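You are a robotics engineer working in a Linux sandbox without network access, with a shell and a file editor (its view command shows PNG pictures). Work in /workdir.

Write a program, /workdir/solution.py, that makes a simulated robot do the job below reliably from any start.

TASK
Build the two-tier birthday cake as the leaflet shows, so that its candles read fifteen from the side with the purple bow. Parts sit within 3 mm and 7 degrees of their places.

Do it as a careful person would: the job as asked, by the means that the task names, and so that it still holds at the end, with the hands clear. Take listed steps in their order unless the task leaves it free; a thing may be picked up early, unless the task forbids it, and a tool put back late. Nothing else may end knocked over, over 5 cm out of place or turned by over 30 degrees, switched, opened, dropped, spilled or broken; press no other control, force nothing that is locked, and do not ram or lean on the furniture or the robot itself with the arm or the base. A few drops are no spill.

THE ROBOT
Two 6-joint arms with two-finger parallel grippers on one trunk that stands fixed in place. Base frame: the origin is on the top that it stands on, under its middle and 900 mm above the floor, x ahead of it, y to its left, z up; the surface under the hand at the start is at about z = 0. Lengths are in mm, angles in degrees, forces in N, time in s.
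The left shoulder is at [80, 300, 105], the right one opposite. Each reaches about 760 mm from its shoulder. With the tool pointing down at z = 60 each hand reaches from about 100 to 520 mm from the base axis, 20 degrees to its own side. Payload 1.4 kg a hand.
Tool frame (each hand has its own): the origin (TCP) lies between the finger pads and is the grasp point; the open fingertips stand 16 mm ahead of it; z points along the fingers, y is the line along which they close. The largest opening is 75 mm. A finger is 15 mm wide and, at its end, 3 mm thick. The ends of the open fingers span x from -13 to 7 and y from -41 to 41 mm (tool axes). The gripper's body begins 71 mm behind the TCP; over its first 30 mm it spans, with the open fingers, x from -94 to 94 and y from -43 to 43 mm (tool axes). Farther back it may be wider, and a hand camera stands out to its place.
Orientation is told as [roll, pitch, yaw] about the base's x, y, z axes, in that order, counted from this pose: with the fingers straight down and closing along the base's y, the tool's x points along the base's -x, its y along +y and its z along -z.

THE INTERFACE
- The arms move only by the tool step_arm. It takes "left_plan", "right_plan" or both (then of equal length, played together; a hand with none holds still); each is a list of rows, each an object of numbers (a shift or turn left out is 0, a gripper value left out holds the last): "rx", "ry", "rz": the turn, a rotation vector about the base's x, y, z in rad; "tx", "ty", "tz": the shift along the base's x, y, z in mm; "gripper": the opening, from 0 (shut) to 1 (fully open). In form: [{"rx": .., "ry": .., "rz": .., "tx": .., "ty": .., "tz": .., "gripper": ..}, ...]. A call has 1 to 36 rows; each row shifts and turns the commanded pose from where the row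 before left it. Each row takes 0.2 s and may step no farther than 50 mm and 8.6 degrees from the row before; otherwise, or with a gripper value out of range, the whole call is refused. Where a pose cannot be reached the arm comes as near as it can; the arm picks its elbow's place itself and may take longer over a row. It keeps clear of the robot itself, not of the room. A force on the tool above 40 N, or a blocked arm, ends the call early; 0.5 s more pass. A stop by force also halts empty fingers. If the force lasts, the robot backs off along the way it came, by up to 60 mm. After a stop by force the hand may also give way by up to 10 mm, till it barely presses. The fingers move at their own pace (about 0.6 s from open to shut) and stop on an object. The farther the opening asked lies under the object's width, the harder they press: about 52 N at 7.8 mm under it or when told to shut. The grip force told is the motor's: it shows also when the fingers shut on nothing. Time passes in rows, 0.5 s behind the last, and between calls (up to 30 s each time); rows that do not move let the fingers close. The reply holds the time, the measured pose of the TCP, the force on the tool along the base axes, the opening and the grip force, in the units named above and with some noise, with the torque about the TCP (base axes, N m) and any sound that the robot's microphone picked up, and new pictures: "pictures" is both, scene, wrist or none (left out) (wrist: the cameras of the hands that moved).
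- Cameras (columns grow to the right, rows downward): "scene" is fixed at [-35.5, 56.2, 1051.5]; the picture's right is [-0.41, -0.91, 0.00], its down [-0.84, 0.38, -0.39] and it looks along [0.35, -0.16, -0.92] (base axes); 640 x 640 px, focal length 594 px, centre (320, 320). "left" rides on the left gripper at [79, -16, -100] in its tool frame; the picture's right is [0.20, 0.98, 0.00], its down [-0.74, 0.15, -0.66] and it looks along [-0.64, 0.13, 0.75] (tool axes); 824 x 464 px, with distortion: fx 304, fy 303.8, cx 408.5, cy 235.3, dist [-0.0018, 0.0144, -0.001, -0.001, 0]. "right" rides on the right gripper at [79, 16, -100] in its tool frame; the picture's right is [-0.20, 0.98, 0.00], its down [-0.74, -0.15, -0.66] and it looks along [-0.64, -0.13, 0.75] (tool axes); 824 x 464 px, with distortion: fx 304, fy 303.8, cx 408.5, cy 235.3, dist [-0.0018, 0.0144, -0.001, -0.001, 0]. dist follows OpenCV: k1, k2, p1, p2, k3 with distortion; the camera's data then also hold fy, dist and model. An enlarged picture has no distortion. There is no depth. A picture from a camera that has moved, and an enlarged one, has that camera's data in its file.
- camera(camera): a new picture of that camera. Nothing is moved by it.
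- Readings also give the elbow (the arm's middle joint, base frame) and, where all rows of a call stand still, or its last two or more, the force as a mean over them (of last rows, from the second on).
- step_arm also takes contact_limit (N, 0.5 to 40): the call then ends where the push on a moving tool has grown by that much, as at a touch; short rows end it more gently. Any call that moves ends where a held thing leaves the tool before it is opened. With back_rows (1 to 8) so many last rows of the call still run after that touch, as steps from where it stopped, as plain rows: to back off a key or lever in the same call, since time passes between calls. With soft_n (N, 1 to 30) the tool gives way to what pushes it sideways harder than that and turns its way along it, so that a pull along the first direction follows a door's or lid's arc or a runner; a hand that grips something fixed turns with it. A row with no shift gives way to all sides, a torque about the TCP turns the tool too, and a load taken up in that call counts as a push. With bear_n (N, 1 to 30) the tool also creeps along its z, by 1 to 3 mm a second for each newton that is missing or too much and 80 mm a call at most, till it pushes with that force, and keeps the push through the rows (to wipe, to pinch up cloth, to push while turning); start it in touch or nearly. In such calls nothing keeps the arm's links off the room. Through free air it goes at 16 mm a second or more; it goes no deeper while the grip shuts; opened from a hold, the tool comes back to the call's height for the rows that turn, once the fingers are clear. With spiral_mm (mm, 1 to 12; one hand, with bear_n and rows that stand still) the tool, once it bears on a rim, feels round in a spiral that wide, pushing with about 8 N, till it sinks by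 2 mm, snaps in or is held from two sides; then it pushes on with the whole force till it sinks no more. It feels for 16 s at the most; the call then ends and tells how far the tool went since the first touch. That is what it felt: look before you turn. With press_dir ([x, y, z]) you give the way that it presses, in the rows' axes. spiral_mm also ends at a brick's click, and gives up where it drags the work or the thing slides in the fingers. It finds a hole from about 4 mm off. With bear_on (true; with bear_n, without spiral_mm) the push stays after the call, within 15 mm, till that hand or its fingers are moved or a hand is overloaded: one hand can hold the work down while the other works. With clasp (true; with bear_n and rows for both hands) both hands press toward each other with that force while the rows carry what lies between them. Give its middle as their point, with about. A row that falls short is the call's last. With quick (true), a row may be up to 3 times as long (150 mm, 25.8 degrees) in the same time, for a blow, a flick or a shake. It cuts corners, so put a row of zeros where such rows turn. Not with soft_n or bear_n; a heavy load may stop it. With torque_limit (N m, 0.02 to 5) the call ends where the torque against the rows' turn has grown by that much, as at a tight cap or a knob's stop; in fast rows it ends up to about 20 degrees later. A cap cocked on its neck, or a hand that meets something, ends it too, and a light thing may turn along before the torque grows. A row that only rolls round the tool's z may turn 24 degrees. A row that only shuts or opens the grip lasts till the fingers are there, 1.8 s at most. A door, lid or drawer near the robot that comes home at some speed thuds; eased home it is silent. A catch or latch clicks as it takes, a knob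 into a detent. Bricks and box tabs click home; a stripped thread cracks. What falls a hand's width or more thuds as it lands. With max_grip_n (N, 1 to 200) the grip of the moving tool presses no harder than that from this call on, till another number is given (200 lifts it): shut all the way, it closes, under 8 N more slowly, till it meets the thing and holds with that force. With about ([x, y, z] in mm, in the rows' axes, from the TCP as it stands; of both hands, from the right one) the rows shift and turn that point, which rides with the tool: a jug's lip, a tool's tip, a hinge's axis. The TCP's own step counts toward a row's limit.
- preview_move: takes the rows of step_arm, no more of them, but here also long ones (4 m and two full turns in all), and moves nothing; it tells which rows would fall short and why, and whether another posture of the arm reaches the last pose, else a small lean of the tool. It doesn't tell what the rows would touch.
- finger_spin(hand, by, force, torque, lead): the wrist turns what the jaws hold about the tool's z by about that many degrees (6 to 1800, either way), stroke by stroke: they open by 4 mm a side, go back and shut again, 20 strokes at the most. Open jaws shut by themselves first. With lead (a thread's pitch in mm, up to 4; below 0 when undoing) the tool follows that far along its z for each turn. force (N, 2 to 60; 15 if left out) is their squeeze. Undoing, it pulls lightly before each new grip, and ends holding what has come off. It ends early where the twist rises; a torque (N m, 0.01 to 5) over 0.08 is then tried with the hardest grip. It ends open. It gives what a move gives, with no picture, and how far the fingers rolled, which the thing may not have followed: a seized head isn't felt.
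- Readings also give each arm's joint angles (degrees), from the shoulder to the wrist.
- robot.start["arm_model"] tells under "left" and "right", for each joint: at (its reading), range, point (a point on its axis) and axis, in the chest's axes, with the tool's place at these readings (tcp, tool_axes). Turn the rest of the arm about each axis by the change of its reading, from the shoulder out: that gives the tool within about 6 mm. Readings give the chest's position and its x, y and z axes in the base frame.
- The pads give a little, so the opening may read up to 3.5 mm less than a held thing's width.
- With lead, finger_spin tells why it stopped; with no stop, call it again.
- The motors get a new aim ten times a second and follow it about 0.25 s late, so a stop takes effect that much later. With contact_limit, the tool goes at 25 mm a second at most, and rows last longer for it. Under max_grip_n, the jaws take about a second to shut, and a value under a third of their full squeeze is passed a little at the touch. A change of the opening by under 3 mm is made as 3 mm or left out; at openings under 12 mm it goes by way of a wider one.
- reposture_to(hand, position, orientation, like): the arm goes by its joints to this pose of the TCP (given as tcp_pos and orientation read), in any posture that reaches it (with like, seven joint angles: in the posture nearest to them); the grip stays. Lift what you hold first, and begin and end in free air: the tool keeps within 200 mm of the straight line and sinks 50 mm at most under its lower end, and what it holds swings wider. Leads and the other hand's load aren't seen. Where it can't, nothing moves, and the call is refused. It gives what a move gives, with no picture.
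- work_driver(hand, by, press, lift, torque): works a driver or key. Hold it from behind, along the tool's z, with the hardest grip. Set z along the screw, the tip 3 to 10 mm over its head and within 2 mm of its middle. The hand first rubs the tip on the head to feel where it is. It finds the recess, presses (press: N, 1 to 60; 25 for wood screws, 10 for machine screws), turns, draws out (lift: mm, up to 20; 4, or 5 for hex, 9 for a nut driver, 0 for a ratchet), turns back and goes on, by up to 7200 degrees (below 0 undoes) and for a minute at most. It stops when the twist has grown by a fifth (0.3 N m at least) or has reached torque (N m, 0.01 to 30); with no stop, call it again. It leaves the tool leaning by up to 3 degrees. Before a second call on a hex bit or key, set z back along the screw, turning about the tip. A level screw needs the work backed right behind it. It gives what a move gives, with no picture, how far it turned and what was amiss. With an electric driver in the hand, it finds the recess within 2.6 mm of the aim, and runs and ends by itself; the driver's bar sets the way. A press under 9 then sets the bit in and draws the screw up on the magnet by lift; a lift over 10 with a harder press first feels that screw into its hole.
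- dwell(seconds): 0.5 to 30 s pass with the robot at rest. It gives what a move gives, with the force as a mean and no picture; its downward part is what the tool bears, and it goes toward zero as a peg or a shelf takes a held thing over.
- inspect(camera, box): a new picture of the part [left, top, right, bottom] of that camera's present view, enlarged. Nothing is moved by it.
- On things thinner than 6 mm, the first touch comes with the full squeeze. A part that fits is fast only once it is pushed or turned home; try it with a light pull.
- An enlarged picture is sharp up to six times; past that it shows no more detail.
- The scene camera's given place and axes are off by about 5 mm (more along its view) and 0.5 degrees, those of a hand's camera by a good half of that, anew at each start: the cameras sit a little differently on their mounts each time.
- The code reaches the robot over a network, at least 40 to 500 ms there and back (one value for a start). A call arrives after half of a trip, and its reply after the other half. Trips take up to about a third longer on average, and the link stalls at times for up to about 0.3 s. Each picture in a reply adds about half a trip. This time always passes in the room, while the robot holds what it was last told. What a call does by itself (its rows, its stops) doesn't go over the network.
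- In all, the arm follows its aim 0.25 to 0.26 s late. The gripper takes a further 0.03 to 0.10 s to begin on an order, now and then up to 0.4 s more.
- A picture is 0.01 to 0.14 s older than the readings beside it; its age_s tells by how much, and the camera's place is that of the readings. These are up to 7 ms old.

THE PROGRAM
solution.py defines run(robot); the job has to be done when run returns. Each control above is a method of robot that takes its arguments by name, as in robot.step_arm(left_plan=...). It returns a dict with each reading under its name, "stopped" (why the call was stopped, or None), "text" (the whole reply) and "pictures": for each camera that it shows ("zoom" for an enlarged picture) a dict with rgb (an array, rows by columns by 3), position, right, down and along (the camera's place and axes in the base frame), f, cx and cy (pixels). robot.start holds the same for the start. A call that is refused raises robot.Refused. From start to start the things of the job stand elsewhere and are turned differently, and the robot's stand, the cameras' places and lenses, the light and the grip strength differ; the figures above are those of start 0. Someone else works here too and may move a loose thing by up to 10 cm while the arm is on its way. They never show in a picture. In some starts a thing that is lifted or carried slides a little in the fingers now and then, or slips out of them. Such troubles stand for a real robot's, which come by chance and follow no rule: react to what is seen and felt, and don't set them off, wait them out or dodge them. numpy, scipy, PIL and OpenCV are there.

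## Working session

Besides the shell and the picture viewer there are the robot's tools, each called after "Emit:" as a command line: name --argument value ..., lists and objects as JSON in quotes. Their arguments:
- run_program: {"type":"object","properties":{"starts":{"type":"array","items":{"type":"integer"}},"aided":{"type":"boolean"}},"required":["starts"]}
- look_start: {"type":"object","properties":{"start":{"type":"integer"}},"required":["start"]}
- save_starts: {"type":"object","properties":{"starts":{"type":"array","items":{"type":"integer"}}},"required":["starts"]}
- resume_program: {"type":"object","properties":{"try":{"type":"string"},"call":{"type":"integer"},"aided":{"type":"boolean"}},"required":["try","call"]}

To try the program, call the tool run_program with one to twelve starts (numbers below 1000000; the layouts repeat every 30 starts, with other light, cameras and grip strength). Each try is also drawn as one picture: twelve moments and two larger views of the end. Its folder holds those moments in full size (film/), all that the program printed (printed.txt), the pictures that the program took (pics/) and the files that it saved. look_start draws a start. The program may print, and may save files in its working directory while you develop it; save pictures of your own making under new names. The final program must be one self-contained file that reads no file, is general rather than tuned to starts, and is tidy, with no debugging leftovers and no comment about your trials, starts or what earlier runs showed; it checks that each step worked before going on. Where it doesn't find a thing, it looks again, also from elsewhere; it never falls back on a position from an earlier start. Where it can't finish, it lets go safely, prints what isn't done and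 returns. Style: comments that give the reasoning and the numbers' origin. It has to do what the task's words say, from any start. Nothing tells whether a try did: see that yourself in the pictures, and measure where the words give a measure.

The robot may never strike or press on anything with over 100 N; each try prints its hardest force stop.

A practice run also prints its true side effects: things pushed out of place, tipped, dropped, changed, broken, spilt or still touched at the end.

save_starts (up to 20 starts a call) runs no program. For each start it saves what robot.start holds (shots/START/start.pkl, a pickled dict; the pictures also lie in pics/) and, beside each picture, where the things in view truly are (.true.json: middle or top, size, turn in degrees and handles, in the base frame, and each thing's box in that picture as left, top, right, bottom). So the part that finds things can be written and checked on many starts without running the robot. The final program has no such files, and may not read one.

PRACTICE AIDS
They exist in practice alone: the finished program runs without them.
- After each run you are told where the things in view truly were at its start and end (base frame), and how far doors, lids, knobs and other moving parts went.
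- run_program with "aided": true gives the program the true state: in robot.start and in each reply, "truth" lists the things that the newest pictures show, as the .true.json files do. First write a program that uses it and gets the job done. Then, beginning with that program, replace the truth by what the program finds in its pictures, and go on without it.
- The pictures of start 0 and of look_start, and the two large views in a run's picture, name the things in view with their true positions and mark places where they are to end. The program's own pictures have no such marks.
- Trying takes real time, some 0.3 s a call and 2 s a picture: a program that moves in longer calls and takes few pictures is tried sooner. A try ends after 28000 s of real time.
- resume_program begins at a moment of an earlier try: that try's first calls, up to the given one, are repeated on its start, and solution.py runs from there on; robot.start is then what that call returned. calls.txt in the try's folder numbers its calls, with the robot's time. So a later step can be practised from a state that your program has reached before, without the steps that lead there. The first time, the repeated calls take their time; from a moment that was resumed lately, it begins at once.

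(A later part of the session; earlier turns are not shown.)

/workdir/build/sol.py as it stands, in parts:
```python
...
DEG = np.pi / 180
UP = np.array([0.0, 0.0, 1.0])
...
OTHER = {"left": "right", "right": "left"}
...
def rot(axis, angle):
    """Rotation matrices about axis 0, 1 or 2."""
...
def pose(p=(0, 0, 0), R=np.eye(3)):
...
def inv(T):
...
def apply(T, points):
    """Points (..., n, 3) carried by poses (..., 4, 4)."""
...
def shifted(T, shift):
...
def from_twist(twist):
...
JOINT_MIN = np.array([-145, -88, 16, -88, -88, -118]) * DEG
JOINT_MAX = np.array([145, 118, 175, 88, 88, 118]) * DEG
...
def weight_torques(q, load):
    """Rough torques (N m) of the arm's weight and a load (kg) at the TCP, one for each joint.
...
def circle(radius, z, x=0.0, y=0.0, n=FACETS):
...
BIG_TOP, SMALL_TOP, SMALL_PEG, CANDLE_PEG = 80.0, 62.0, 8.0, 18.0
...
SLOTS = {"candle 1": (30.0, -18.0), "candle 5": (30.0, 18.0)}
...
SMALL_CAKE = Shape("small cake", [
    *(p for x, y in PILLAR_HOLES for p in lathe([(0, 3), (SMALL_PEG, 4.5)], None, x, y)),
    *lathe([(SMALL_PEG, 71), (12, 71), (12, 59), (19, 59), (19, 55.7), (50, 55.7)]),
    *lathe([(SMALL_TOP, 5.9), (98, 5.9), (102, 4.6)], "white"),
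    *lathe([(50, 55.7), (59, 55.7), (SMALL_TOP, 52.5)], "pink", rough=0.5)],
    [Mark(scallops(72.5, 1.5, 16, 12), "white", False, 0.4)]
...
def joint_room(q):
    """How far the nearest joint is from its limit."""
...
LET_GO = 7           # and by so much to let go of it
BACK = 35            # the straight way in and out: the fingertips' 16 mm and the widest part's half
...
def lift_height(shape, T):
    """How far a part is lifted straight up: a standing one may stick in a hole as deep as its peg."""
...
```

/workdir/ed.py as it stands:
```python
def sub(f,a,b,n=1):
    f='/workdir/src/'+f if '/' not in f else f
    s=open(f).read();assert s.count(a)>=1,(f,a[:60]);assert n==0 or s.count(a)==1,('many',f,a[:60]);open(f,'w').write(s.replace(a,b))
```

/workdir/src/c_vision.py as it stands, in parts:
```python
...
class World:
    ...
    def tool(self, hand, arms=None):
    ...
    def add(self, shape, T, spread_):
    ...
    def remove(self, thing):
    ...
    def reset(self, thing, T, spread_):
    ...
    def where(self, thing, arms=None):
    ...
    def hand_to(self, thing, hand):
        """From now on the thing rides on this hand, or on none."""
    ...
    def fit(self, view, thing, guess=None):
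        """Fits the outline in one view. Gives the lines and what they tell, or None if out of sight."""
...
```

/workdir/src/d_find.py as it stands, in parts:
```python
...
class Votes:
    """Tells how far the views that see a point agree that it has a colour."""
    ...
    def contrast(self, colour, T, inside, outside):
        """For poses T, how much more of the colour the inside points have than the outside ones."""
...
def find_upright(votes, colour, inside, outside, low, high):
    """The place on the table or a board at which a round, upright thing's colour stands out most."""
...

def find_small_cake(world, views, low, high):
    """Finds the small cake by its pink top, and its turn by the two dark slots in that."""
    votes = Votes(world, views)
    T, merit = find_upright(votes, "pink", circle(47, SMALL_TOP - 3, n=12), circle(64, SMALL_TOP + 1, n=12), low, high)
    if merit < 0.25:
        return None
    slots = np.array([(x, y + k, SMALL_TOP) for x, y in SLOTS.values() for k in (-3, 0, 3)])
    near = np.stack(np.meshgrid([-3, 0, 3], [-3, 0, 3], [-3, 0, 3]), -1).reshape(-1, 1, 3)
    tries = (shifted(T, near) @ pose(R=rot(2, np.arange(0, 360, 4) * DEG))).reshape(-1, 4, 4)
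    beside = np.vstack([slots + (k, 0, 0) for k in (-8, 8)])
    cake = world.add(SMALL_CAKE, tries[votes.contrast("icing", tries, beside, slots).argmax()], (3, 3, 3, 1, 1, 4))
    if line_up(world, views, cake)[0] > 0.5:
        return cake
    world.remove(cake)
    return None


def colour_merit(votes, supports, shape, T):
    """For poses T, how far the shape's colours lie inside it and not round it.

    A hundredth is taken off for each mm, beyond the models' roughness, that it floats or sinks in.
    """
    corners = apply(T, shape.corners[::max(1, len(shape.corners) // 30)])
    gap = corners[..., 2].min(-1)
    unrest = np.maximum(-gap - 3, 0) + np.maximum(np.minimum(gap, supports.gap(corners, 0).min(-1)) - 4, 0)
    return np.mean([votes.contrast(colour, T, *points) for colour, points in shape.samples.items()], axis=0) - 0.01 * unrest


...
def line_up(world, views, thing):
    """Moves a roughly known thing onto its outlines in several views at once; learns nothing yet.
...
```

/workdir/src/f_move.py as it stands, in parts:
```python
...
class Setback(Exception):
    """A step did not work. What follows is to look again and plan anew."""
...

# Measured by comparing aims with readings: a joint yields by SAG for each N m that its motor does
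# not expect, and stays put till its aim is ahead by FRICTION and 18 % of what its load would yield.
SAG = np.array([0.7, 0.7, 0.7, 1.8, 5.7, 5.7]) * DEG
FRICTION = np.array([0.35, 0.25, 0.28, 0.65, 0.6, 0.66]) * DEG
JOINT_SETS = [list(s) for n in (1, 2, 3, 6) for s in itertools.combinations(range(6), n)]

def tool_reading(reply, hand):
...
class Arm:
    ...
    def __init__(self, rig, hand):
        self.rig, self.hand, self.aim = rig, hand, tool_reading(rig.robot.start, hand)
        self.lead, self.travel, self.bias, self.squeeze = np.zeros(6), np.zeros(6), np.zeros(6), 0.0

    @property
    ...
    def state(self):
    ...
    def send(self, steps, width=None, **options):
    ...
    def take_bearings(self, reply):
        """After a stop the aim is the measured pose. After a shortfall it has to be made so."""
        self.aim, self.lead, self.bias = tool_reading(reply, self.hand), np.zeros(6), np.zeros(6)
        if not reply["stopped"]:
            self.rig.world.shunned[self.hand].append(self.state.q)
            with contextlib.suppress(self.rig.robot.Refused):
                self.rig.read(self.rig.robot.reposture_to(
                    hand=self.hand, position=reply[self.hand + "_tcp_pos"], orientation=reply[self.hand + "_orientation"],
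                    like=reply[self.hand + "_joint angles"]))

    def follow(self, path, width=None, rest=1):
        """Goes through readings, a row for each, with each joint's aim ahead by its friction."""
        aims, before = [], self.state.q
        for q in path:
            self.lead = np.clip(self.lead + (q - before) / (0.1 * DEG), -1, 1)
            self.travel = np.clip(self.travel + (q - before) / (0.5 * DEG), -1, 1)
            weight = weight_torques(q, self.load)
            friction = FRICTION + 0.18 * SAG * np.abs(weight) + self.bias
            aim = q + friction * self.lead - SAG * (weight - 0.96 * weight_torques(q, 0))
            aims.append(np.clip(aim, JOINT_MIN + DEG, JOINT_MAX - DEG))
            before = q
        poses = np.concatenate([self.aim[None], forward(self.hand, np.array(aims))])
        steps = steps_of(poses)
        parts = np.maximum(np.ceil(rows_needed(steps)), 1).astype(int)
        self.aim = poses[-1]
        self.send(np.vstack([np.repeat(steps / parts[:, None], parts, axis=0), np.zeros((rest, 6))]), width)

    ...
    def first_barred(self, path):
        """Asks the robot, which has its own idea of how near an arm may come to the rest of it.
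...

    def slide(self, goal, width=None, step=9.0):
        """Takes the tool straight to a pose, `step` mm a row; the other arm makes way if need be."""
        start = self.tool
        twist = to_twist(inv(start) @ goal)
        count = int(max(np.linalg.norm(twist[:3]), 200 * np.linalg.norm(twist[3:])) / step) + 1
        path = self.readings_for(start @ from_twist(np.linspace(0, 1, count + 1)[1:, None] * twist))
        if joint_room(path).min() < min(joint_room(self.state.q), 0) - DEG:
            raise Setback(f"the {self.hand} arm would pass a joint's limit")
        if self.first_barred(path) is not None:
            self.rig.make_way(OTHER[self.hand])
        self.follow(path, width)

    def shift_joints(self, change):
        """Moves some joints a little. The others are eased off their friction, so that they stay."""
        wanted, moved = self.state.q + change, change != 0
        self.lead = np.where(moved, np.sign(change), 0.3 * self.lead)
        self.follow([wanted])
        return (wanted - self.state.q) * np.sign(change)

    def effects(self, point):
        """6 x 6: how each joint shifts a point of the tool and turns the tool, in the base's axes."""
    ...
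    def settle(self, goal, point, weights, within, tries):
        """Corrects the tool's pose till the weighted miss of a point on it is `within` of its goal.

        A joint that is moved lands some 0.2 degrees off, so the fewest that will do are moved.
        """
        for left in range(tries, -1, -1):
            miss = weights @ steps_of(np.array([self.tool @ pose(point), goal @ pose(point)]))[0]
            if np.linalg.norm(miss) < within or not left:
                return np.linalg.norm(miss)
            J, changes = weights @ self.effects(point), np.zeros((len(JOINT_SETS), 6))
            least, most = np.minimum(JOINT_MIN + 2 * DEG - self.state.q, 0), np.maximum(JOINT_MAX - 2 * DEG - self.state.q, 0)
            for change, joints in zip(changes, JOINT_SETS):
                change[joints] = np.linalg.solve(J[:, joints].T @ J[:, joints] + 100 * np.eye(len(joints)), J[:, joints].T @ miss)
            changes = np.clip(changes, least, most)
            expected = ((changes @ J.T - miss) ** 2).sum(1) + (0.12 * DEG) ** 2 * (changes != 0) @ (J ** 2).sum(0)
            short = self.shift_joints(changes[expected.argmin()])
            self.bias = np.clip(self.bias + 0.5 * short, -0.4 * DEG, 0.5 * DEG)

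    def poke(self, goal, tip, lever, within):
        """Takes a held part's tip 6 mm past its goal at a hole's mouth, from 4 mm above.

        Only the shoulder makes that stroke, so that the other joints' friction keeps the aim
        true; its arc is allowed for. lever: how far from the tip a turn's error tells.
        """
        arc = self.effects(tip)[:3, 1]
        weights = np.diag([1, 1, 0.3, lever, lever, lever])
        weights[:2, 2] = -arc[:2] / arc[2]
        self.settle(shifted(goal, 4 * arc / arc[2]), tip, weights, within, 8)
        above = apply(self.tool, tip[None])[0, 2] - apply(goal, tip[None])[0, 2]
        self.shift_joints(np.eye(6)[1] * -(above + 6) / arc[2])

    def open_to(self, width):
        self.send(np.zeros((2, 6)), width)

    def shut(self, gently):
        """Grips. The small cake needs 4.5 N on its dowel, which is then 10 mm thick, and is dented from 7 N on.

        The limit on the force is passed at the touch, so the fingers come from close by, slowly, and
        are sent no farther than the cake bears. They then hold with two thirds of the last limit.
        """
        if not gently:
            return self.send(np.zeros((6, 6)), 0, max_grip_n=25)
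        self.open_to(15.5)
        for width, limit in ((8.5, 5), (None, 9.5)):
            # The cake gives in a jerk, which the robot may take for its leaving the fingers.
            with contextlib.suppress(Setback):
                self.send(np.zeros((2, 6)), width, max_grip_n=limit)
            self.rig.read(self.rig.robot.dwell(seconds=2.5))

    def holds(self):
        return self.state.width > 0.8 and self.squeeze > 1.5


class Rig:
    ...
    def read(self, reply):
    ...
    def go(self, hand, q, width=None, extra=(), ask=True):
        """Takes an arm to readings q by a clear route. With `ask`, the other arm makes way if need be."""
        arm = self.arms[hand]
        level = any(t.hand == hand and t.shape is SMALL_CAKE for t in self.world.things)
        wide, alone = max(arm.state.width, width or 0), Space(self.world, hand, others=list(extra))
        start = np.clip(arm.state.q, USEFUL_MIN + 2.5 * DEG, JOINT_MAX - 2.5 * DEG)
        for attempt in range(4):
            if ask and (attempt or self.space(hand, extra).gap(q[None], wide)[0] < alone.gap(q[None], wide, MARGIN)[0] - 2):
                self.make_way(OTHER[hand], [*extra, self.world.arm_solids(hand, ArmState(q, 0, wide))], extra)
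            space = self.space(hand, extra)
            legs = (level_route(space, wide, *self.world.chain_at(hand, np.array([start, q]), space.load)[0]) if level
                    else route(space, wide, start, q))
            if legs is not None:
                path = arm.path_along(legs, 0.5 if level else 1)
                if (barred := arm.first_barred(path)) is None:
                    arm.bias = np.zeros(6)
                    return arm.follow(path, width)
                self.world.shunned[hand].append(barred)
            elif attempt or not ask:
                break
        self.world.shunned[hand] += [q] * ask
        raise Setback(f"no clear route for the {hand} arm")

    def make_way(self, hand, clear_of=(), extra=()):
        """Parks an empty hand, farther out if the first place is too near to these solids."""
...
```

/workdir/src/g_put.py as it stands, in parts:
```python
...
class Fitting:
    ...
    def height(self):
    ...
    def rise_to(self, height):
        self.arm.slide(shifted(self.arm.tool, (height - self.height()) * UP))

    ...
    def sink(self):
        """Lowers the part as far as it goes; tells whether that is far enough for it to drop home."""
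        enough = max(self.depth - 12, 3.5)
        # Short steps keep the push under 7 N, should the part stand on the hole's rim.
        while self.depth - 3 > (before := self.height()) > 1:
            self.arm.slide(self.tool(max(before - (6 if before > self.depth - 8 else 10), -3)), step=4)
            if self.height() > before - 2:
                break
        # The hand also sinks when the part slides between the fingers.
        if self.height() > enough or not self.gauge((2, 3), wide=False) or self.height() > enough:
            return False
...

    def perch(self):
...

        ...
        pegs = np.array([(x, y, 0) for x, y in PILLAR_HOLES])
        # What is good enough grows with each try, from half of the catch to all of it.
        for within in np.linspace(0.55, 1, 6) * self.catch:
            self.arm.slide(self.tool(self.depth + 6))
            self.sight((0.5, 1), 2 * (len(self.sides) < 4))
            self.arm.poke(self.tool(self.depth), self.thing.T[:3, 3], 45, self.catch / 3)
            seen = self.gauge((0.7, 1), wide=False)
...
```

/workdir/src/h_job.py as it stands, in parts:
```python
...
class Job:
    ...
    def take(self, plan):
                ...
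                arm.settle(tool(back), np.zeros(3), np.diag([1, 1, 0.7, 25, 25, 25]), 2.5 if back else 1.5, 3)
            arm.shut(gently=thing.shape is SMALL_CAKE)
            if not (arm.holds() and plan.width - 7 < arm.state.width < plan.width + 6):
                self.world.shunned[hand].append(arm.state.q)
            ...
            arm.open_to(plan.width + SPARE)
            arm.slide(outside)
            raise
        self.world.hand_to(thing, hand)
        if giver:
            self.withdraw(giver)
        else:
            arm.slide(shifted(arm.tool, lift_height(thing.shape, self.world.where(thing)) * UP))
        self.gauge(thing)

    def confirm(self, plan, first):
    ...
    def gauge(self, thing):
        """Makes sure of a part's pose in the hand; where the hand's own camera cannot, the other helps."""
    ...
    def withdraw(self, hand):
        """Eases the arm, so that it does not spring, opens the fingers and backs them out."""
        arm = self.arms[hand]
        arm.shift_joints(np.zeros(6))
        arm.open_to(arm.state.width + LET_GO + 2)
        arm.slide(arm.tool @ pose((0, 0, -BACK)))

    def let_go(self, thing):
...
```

```bash
cd /workdir && for r in runs/020_*; do echo $r; grep -h SHUT $r/log.txt | cut -d' ' -f5- | cut -c1-150 | head -4; done 2>/dev/null | head -50
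```

```text
runs/020_start108
0 ask 0 off 0.4 w0 16.5 max 5 [(11.5, 4.5), (11.2, 4.0), (11.2, 4.3), (11.2, 3.7), '|', (10.5, 6.7), (10.2, 5.4), (10.0, 8.3), (9.8, 7.7)] 
1 ask 0 off -0.1 w0 15.8 max 6 [(9.8, 3.5), (9.8, 4.6), (10.0, 4.4), (10.0, 4.7), '|', (9.5, 9.4), (9.5, 8.7), (9.5, 8.1), (9.5, 7.9)] 
2 ask 0 off 0.2 w0 15.5 max 5 [(10.0, 3.3), (10.0, 3.1), (10.0, 3.4), (10.0, 3.0), '|', (10.0, 9.5), (9.5, 7.5), (9.5, 7.1), (9.5, 7.6)] 
3 ask 0 off 0.0 w0 16.5 max 6 [(10.5, 2.7), (10.5, 2.4), (10.5, 2.6), (10.5, 2.2), '|', (10.0, 7.5), (9.8, 6.8), (9.8, 6.7), (9.8, 6.3)] 
runs/020_start109
0 ask 8.5 off 0.8 w0 16.0 max 5 [(10.8, 3.6), (11.0, 4.1), (11.0, 3.8), (11.0, 4.1), '|', (10.1, 6.2), (10.1, 6.0), (9.9, 5.7), (9.9, 5.2)] 
1 ask 8.5 off 0.9 w0 15.8 max 6 [(10.4, 3.3), (10.4, 2.9), (10.4, 3.2), (10.3, 3.0), '|', (9.7, 8.2), (9.7, 7.0), (9.5, 7.1), (9.5, 7.0)] 
2 ask 8.5 off -0.1 w0 15.7 max 5 [(10.1, 2.9), (10.1, 3.0), (10.1, 3.4), (10.1, 3.2), '|', (9.7, 8.1), (9.5, 7.9), (9.5, 7.7), (9.4, 6.5)] 
3 ask 8.5 off -1.1 w0 16.4 max 6 [(10.6, 2.8), (10.4, 2.4), (10.4, 2.3), (10.4, 2.4), '|', (10.1, 8.6), (9.7, 7.1), (9.5, 5.9), (9.5, 6.1)] 
runs/020_start110
0 ask 0 off 0.6 w0 16.2 max 5 [(11.1, 4.4), (11.1, 4.7), (11.1, 4.0), (11.1, 4.4), '|', (10.0, 6.4), (9.9, 5.5), (9.9, 4.9), (9.9, 5.2)] 
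1 ask 0 off -0.0 w0 15.8 max 6 [(10.4, 3.5), (10.4, 3.1), (10.4, 2.8), (10.4, 2.7), '|', (9.9, 8.4), (9.5, 7.0), (9.5, 7.5), (9.5, 7.3)] 
2 ask 0 off -1.0 w0 16.7 max 5 [(10.5, 2.0), (10.5, 2.6), (10.5, 1.9), (10.5, 2.2), '|', (9.9, 7.9), (9.7, 7.0), (9.7, 6.7), (9.5, 6.4)] 
3 ask 0 off -0.6 w0 16.7 max 6 [(10.4, 5.9), (10.2, 4.6), (10.0, 5.0), (10.0, 4.0), '|', (9.5, 8.9), (9.5, 8.3), (9.5, 7.8), (9.4, 8.1)] 
runs/020_start111
0 ask 8.5 off -0.1 w0 15.8 max 5 [(10.5, 5.7), (10.4, 4.7), (10.4, 4.3), (10.4, 5.0), '|', (9.9, 8.1), (9.9, 7.6), (9.9, 7.4), (9.7, 6.9)] 
1 ask 8.5 off 0.3 w0 15.6 max 6 [(10.0, 2.5), (10.4, 3.6), (10.2, 3.8), (10.2, 3.4), '|', (9.7, 8.1), (9.5, 7.1), (9.5, 6.5), (9.5, 6.2)] 
2 ask 8.5 off 0.2 w0 15.5 max 5 [(10.4, 16.7), (9.7, 3.1), (9.9, 3.7), (9.9, 3.9), '|', (9.5, 9.3), (9.4, 8.0), (9.4, 7.4), (9.4, 6.6)] 
runs/020_start112
0 ask 0 off 0.2 w0 16.6 max 5 [(11.2, 3.5), (11.2, 3.8), (11.2, 3.1), (11.2, 3.3), '|', (10.4, 6.0), (9.8, 8.6), (9.7, 7.3), (9.7, 6.8)] 
1 ask 0 off -0.2 w0 15.7 max 6 [(10.1, 2.7), (10.2, 2.9), (10.2, 3.4), (10.2, 3.4), '|', (9.8, 9.1), (9.6, 7.6), (9.6, 7.0), (9.6, 6.7)] 
2 ask 0 off -0.8 w0 15.7 max 5 [(10.2, 2.8), (10.2, 3.3), (10.3, 2.5), (10.3, 3.1), '|', (9.8, 7.5), (9.6, 6.7), (9.6, 7.1), (9.6, 6.7)] 
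3 ask 0 off -0.2 w0 15.6 max 6 [(10.4, 3.1), (10.4, 3.7), (10.4, 3.2), (10.4, 3.5), '|', (10.1, 8.5), (9.8, 6.7), (9.7, 7.0), (9.7, 6.6)] 
runs/020_start113
0 ask 8.5 off -0.6 w0 16.0 max 5 [(10.5, 3.2), (10.5, 2.7), (10.5, 2.5), (10.5, 2.6), '|', (9.9, 8.5), (9.7, 7.8), (9.7, 6.4), (9.7, 7.0)] 
1 ask 8.5 off -0.3 w0 15.6 max 6 [(9.4, 3.0), (9.5, 4.5), (9.7, 5.0), (9.7, 5.1), '|', (9.7, 4.6), (9.7, 4.9), (9.7, 5.0), (9.7, 5.0)] 
runs/020_start114
0 ask 0 off 0.1 w0 15.9 max 5 [(11.2, 7.0), (10.8, 5.2), (10.7, 3.8), (10.7, 3.3), '|', (8.8, 19.0), (8.1, 47.8), (7.4, 8.1), (7.5, 8.6)] BAD
runs/020_start115
runs/020_start116
0 ask 0 off -0.7 w0 16.0 max 5 [(10.4, 3.0), (10.4, 2.8), (10.4, 2.5), (10.4, 2.7), '|', (9.9, 7.4), (9.5, 7.8), (9.5, 6.8), (9.5, 6.2)] 
1 ask 0 off -0.2 w0 16.7 max 6 [(10.4, 4.2), (10.4, 4.3), (10.4, 3.5), (10.2, 3.8), '|', (9.9, 8.3), (9.5, 7.7), (9.5, 7.3), (9.5, 6.8)] 
2 ask 0 off 0.7 w0 16.5 max 5 [(9.0, 2.1), (8.7, 4.5), (8.7, 5.3), (8.8, 5.5), '|', (8.5, 9.1), (8.3, 8.3), (8.3, 8.8), (8.3, 7.8)] 
3 ask 0 off -0.0 w0 16.3 max 6 [(10.0, 6.9), (9.7, 4.9), (9.5, 3.6), (8.0, 27.2)] BAD
runs/020_start117
0 ask 8.5 off 1.0 w0 15.5 max 5 [(10.4, 4.1), (10.4, 4.2), (10.4, 3.5), (10.4, 4.0), '|', (10.1, 8.1), (9.7, 6.8), (9.7, 7.0), (9.7, 7.1)] 
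1 ask 8.5 off -0.0 w0 15.8 max 6 [(10.4, 3.3), (10.4, 3.2), (10.4, 3.2), (10.4, 3.0), '|', (10.1, 7.5), (9.7, 7.3), (9.7, 7.1), (9.7, 6.7)] 
2 ask 8.5 off -0.3 w0 15.5 max 5 [(10.1, 3.1), (10.1, 3.5), (10.4, 2.7), (10.4, 2.8), '|', (9.7, 7.1), (9.7, 7.0), (9.7, 7.0), (9.7, 6.9)] 
3 ask 8.5 off 0.5 w0 15.5 max 6 [(10.1, 3.3), (10.1, 2.6), (10.1, 3.1), (10.4, 3.6), '|', (9.7, 7.8), (9.7, 6.9), (9.7, 6.6), (9.7, 6.5)] 
runs/020_start118
0 ask 0 off 1.2 w0 16.0 max 5 [(8.8, 26.3), (8.0, 21.5), (7.2, 18.7), (7.2, 16.7)] BAD
runs/020_start119
0 ask 8.5 off 1.6 w0 15.7 max 5 [(10.5, 3.9), (10.5, 4.1), (10.5, 4.5), (10.8, 4.1), '|', (10.1, 7.8), (9.8, 6.7), (9.8, 6.5), (9.8, 6.3)] 
1 ask 8.5 off 1.0 w0 15.7 max 6 [(9.4, 3.1), (9.4, 4.9), (9.4, 5.1), (9.4, 5.1), '|', (9.4, 5.4), (9.4, 4.5), (9.4, 5.4), (9.4, 5.5)] 
```

```bash
cd /workdir && cat > tmp/e1.py <<'E'
import sys;sys.path.insert(0,'/workdir')
from ed import sub
sub('f_move.py','''# Measured by comparing aims with readings: a joint yields by SAG for each N m that its motor does
# not expect, and stays put till its aim is ahead by FRICTION and 18 % of what its load would yield.
SAG = np.array([0.7, 0.7, 0.7, 1.8, 5.7, 5.7]) * DEG
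FRICTION = np.array([0.35, 0.25, 0.28, 0.65, 0.6, 0.66]) * DEG
''','''# Fitted to the differences between aims and readings. A joint yields by SAG for each N m of a
# load, and by OWN_SAG for each N m of the arm's weight. It stays put till its aim is ahead by
# FRICTION, and by BINDING more for each N m that it bears.
SAG = np.array([0.7, 0.55, 0.7, 4.2, 5.0, 0]) * DEG
OWN_SAG = np.array([0, 0.03, 0.03, 0, 0.4, 0]) * DEG
FRICTION = np.array([0.36, 0.28, 0.2, 0.66, 0.58, 0.66]) * DEG
BINDING = np.array([0, 0.12, 0.15, 0.38, 1.15, 0]) * DEG
''')
sub('f_move.py','''        self.lead, self.travel, self.bias, self.squeeze = np.zeros(6), np.zeros(6), np.zeros(6), 0.0
''','''        self.lead, self.travel, self.squeeze = np.zeros(6), np.zeros(6), 0.0
        self.extra = np.zeros((2, 6))      # each joint's sag and friction beyond the model's, as learned on the spot
''')
sub('f_move.py','''self.aim, self.lead, self.bias = tool_reading(reply, self.hand), np.zeros(6), np.zeros(6)''','''self.aim, self.lead, self.extra = tool_reading(reply, self.hand), np.zeros(6), np.zeros((2, 6))''')
sub('f_move.py','''    def follow(self, path, width=None, rest=1):''','''    def follow(self, path, width=None):''')
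sub('f_move.py','''            weight = weight_torques(q, self.load)
            friction = FRICTION + 0.18 * SAG * np.abs(weight) + self.bias
            aim = q + friction * self.lead - SAG * (weight - 0.96 * weight_torques(q, 0))
''','''            own, whole = weight_torques(q, 0), weight_torques(q, self.load)
            friction = FRICTION + BINDING * np.abs(whole) + self.extra[1]
            aim = q + friction * self.lead - SAG * (whole - own) - OWN_SAG * own + self.extra[0]
''')
sub('f_move.py','np.zeros((rest, 6))]), width)','np.zeros((1, 6))]), width)')
sub('f_move.py','''    def slide(self, goal, width=None, step=9.0):
        """Takes the tool straight to a pose, `step` mm a row; the other arm makes way if need be."""''','''    def slide(self, goal, width=None, step=9.0, anyhow=False):
        """Takes the tool straight to a pose, `step` mm a row; the other arm makes way if need be.

        anyhow: for a retreat, which is made as far as the joints' limits allow.
        """''')
sub('f_move.py','''        if joint_room(path).min() < min(joint_room(self.state.q), 0) - DEG:
            raise Setback(f"the {self.hand} arm would pass a joint's limit")
        if self.first_barred(path) is not None:
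            self.rig.make_way(OTHER[self.hand])
''','''        if not anyhow and joint_room(path).min() < min(joint_room(self.state.q), 0) - DEG:
            raise Setback(f"the {self.hand} arm would pass a joint's limit")
        path = np.clip(path, JOINT_MIN + DEG, JOINT_MAX - DEG)
        if self.first_barred(path) is not None:
            with contextlib.suppress(Setback):
                self.rig.make_way(OTHER[self.hand])
''')
sub('f_move.py','''        """Moves some joints a little. The others are eased off their friction, so that they stay."""
        wanted, moved = self.state.q + change, change != 0
        self.lead = np.where(moved, np.sign(change), 0.3 * self.lead)
        self.follow([wanted])
        return (wanted - self.state.q) * np.sign(change)
''','''        """Moves some joints a little; gives what they fell short by. The others are eased, so that they stay."""
        wanted, moved = self.state.q + change, change != 0
        self.lead = np.where(moved, np.sign(change), 0.3 * self.lead)
        self.follow([wanted])
        return (wanted - self.state.q) * moved
''')
sub('f_move.py','''            short = self.shift_joints(changes[expected.argmin()])
            self.bias = np.clip(self.bias + 0.5 * short, -0.4 * DEG, 0.5 * DEG)
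''','''            change = changes[expected.argmin()]
            short = np.clip(self.shift_joints(change), -0.8 * DEG, 0.8 * DEG)
            self.extra = np.clip(self.extra + [0.35 * short, 0.15 * short * np.sign(change)],
                                 np.array([[-1.5], [-0.3]]) * DEG, np.array([[1.5], [0.6]]) * DEG)
''')
s=open('/workdir/src/f_move.py').read()
a=s.index('    def poke(');b=s.index('    def open_to(')
sub('f_move.py',s[a:b],'''    def dip(self, point, drop):
        """Lowers a point of the tool by the shoulder alone, so that the other joints' friction keeps the aim true."""
        self.shift_joints(np.eye(6)[1] * -drop / self.effects(point)[2, 1])

    def poke(self, goal, tip, lever, within):
        """Dips a held part's tip 6 mm past its goal at a hole's mouth, from 5.5 mm above.

        What counts is the miss that is left where the shoulder's arc comes down to the goal's
        height. lever: how far from the tip a turn's error tells.
        """
        arc, mouth = self.effects(tip)[:, 1], apply(goal, tip[None])[0]
        arc = arc / arc[2]
        weights = np.diag([1, 1, 0, lever, lever, lever]) @ (np.eye(6) - np.outer(arc, np.eye(6)[2]))
        weights[2, 2] = 0.12
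        self.settle(pose(mouth) @ from_twist(5.5 * arc) @ pose(-mouth) @ goal, tip, weights, within, 8)
        self.dip(tip, apply(self.tool, tip[None])[0, 2] - mouth[2] + 6)

''')
s=open('/workdir/src/f_move.py').read()
a=s.index('    def shut(');b=s.index('    def holds(')
sub('f_move.py',s[a:b],'''    def shut(self):
        self.send(np.zeros((6, 6)), 0, max_grip_n=25)

    def shut_gently(self):
        """Grips the small cake's dowel. That takes 4.5 N, at which it is 10 mm thick; from 7 N on it is dented.

        The limit on the force is passed at the touch, so the fingers come from close by, slowly, and
        are sent no farther than the cake bears. They hold with two thirds of the last limit. Where the
        dowel does not give at once, it would do so later in a jerk: then the fingers begin anew.
        """
        def is_calm(width, limit):
            self.send(np.zeros((1, 6)), width, max_grip_n=limit)
            return self.state.width < 10.85 and (self.state.width > 9.4 or self.squeeze < 12)

        for _ in range(8):
            self.open_to(15.5)
            with contextlib.suppress(Setback):
                if all(is_calm(*stage) for stage in [(8.5, 6)] + 3 * [(None, 6)] + 3 * [(None, 9.5)]):
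                    return
        self.open_to(15.5)

''')
sub('f_move.py','arm.bias = np.zeros(6)','arm.extra = np.zeros((2, 6))')

sub('g_put.py','''        self.arm.slide(shifted(self.arm.tool, (height - self.height()) * UP))''','''        self.arm.slide(shifted(self.arm.tool, (height - self.height()) * UP), anyhow=True)''')
sub('g_put.py','''        # Short steps keep the push under 7 N, should the part stand on the hole's rim.
        while self.depth - 3 > (before := self.height()) > 1:
            self.arm.slide(self.tool(max(before - (6 if before > self.depth - 8 else 10), -3)), step=4)
            if self.height() > before - 2:
                break
''','''        stalled = False
        # Short steps keep the push under 7 N, should the part stand on the hole's rim. The joints'
        # friction may swallow such a step, but not a dip.
        while (before := self.height()) > 1:
            dipped = stalled or before > self.depth - 5
            self.arm.dip(self.thing.T[:3, 3], 5) if dipped else self.arm.slide(self.tool(max(before - 10, -3)), step=4)
            stalled = self.height() > before - 1.5
            if stalled and dipped:
                break
''')
sub('g_put.py','''        # What is good enough grows with each try, from half of the catch to all of it.
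''','''        # At the touch the cake pivots a little between the fingers, so a point near those is aimed.
        point = (self.thing.T @ pose((0, 0, 55)))[:3, 3]
        # What is good enough grows with each try, from half of the catch to all of it.
''')
sub('g_put.py','''self.arm.poke(self.tool(self.depth), self.thing.T[:3, 3], 45, self.catch / 3)''','''self.arm.poke(self.tool(self.depth), point, 45, self.catch / 3)''')

sub('h_job.py','''            arm.shut(gently=thing.shape is SMALL_CAKE)
''','''            arm.shut_gently() if thing.shape is SMALL_CAKE else arm.shut()
''')
sub('h_job.py','''            arm.slide(outside)
            raise
        self.world.hand_to(thing, hand)
        if giver:
            self.withdraw(giver)
        else:
            arm.slide(shifted(arm.tool, lift_height(thing.shape, self.world.where(thing)) * UP))
        self.gauge(thing)
''','''            arm.slide(outside, anyhow=True)
            raise
        self.world.hand_to(thing, hand)
        self.withdraw(giver) if giver else self.lift(thing)
        self.gauge(thing)

    def lift(self, thing):
        """Lifts a part just gripped. If that is stopped, the part is put back, to be gripped anew."""
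        arm, stood = self.arms[thing.hand], self.world.where(thing)
        try:
            arm.slide(shifted(arm.tool, lift_height(thing.shape, stood) * UP))
        except Setback:
            if arm.holds():
                with contextlib.suppress(Setback):
                    arm.slide(stood @ inv(thing.T), step=5, anyhow=True)
                self.let_go(thing)
                self.world.reset(thing, stood, (2, 4))
            raise
''')
sub('h_job.py','''        arm.shift_joints(np.zeros(6))
        arm.open_to(arm.state.width + LET_GO + 2)
        arm.slide(arm.tool @ pose((0, 0, -BACK)))
''','''        for move in (lambda: arm.shift_joints(np.zeros(6)), lambda: arm.open_to(arm.state.width + LET_GO + 2),
                     lambda: arm.slide(arm.tool @ pose((0, 0, -BACK)), anyhow=True)):
            with contextlib.suppress(Setback):
                move()
''')

s=open('/workdir/src/d_find.py').read()
a=s.index('def find_small_cake(');b=s.index('def colour_merit(')
sub('d_find.py',s[a:b],'''def find_small_cake(world, views, low, high):
    """Finds the small cake by its pink top, and its turn by the two dark slots in that."""
    votes, rings = Votes(world, views), (circle(47, SMALL_TOP - 3, n=12), circle(64, SMALL_TOP + 1, n=12))
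    rough, merit = find_upright(votes, "pink", *rings, low, high)
    if merit < 0.25:
        return
    slots = np.array([(x, y + k, SMALL_TOP) for x, y in SLOTS.values() for k in (-3, 0, 3)])
    beside = np.vstack([slots + (k, 0, 0) for k in (-8, 8)])
    near = np.stack(np.meshgrid([-3, 0, 3], [-3, 0, 3], [-3, 0, 3]), -1).reshape(-1, 1, 3)
    fits = []
    # In few views the colour tells little of its height.
    for rise in (0, 7, -7, 14):
        T = find_upright(votes, "pink", *rings, rough[:3, 3] + (-12, -12, rise), rough[:3, 3] + (12, 12, rise))[0]
        tries = (shifted(T, near) @ pose(R=rot(2, np.arange(0, 360, 4) * DEG))).reshape(-1, 4, 4)
        cake = world.add(SMALL_CAKE, tries[votes.contrast("icing", tries, beside, slots).argmax()], (3, 3, 3, 1, 1, 4))
        fits.append((line_up(world, views, cake)[0], cake.T))
        world.remove(cake)
    share, T = max(fits, key=lambda fit: fit[0])
    if share > 0.5:
        world.add(SMALL_CAKE, T, (3, 3, 3, 1, 1, 4))


''')
E
python3 tmp/e1.py && grep -n "def add\|def remove\|def reset\|def loosen\|def hand_to" -A14 src/c_vision.py | sed -n 1,90p; grep -n "find_small_cake\|csgraph" src/*.py
```

```text
341:    def add(self, shape, T, spread_):
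342-        thing = Thing(shape, T)
343-        thing.index = slice(len(self.P), len(self.P) + 6)
344-        self.P = np.pad(self.P, (0, 6))
345-        self.things.append(thing)
346-        self.reset(thing, T, spread_)
347-        return thing
348-
349:    def remove(self, thing):
350-        keep = np.delete(np.arange(len(self.P)), thing.index)
351-        self.P = self.P[np.ix_(keep, keep)]
352-        self.things.remove(thing)
353-        for k, other in enumerate(self.things):
354-            other.index = slice(ARMS_SIZE + 6 * k, ARMS_SIZE + 6 * k + 6)
355-
356:    def reset(self, thing, T, spread_):
357-        thing.T = T
358-        self.P[thing.index] = self.P[:, thing.index] = 0
359-        self.loosen(thing, spread_)
360-
361:    def loosen(self, thing, spread_):
362-        """Adds doubt: (mm, degrees) for all axes alike, or six numbers along the thing's own."""
363-        spread_ = np.repeat(spread_, 6 // len(spread_)) * np.repeat([1, DEG], 3)
364-        if thing.shape.round:
365-            spread_[5] = 1e-3
366-        self.P[thing.index, thing.index] += np.diag(spread_ ** 2)
367-
368-    def named(self, *shapes):
369-        return [t for t in self.things if t.shape in shapes]
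370-
371-    def where(self, thing, arms=None):
372-        return self.tool(thing.hand, arms) @ thing.T if thing.hand else thing.T
373-
374:    def hand_to(self, thing, hand):
375-        """From now on the thing rides on this hand, or on none."""
376-        T = self.where(thing)
377-        change = np.eye(len(self.P))
378-        for holder, sign in ((thing.hand, 1), (hand, -1)):
379-            if holder:
380-                change[thing.index] += sign * self.arm_effect(holder, self.arms[holder], T @ thing.shape.middle)[0]
381-        self.P = change @ self.P @ change.T
382-        thing.hand, thing.T, thing.looks = hand, inv(self.tool(hand)) @ T if hand else T, thing.shape
383-
384-    def tip_doubt(self, thing, base):
385-        """The spread (mm) of a held part's origin across its axis, against a thing that stands."""
386-        T = self.where(thing)
387-        effect = self.arm_effect(thing.hand, self.arms[thing.hand], T)[0]
388-        effect[:, thing.index] += carry(inv(thing.shape.middle))
src/a_geo.py:19:from scipy.sparse import csgraph
src/d_find.py:200:def find_small_cake(world, views, low, high):
src/g_look.py:81:        find_small_cake(self.world, self.rig.views, (100, -620, 0), (520, 200, 24))
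src/g_look.py:139:            find_small_cake(self.world, self.rig.views, (*low[:2], 0), (*high[:2], 24 if high[2] < 120 else 144))
```

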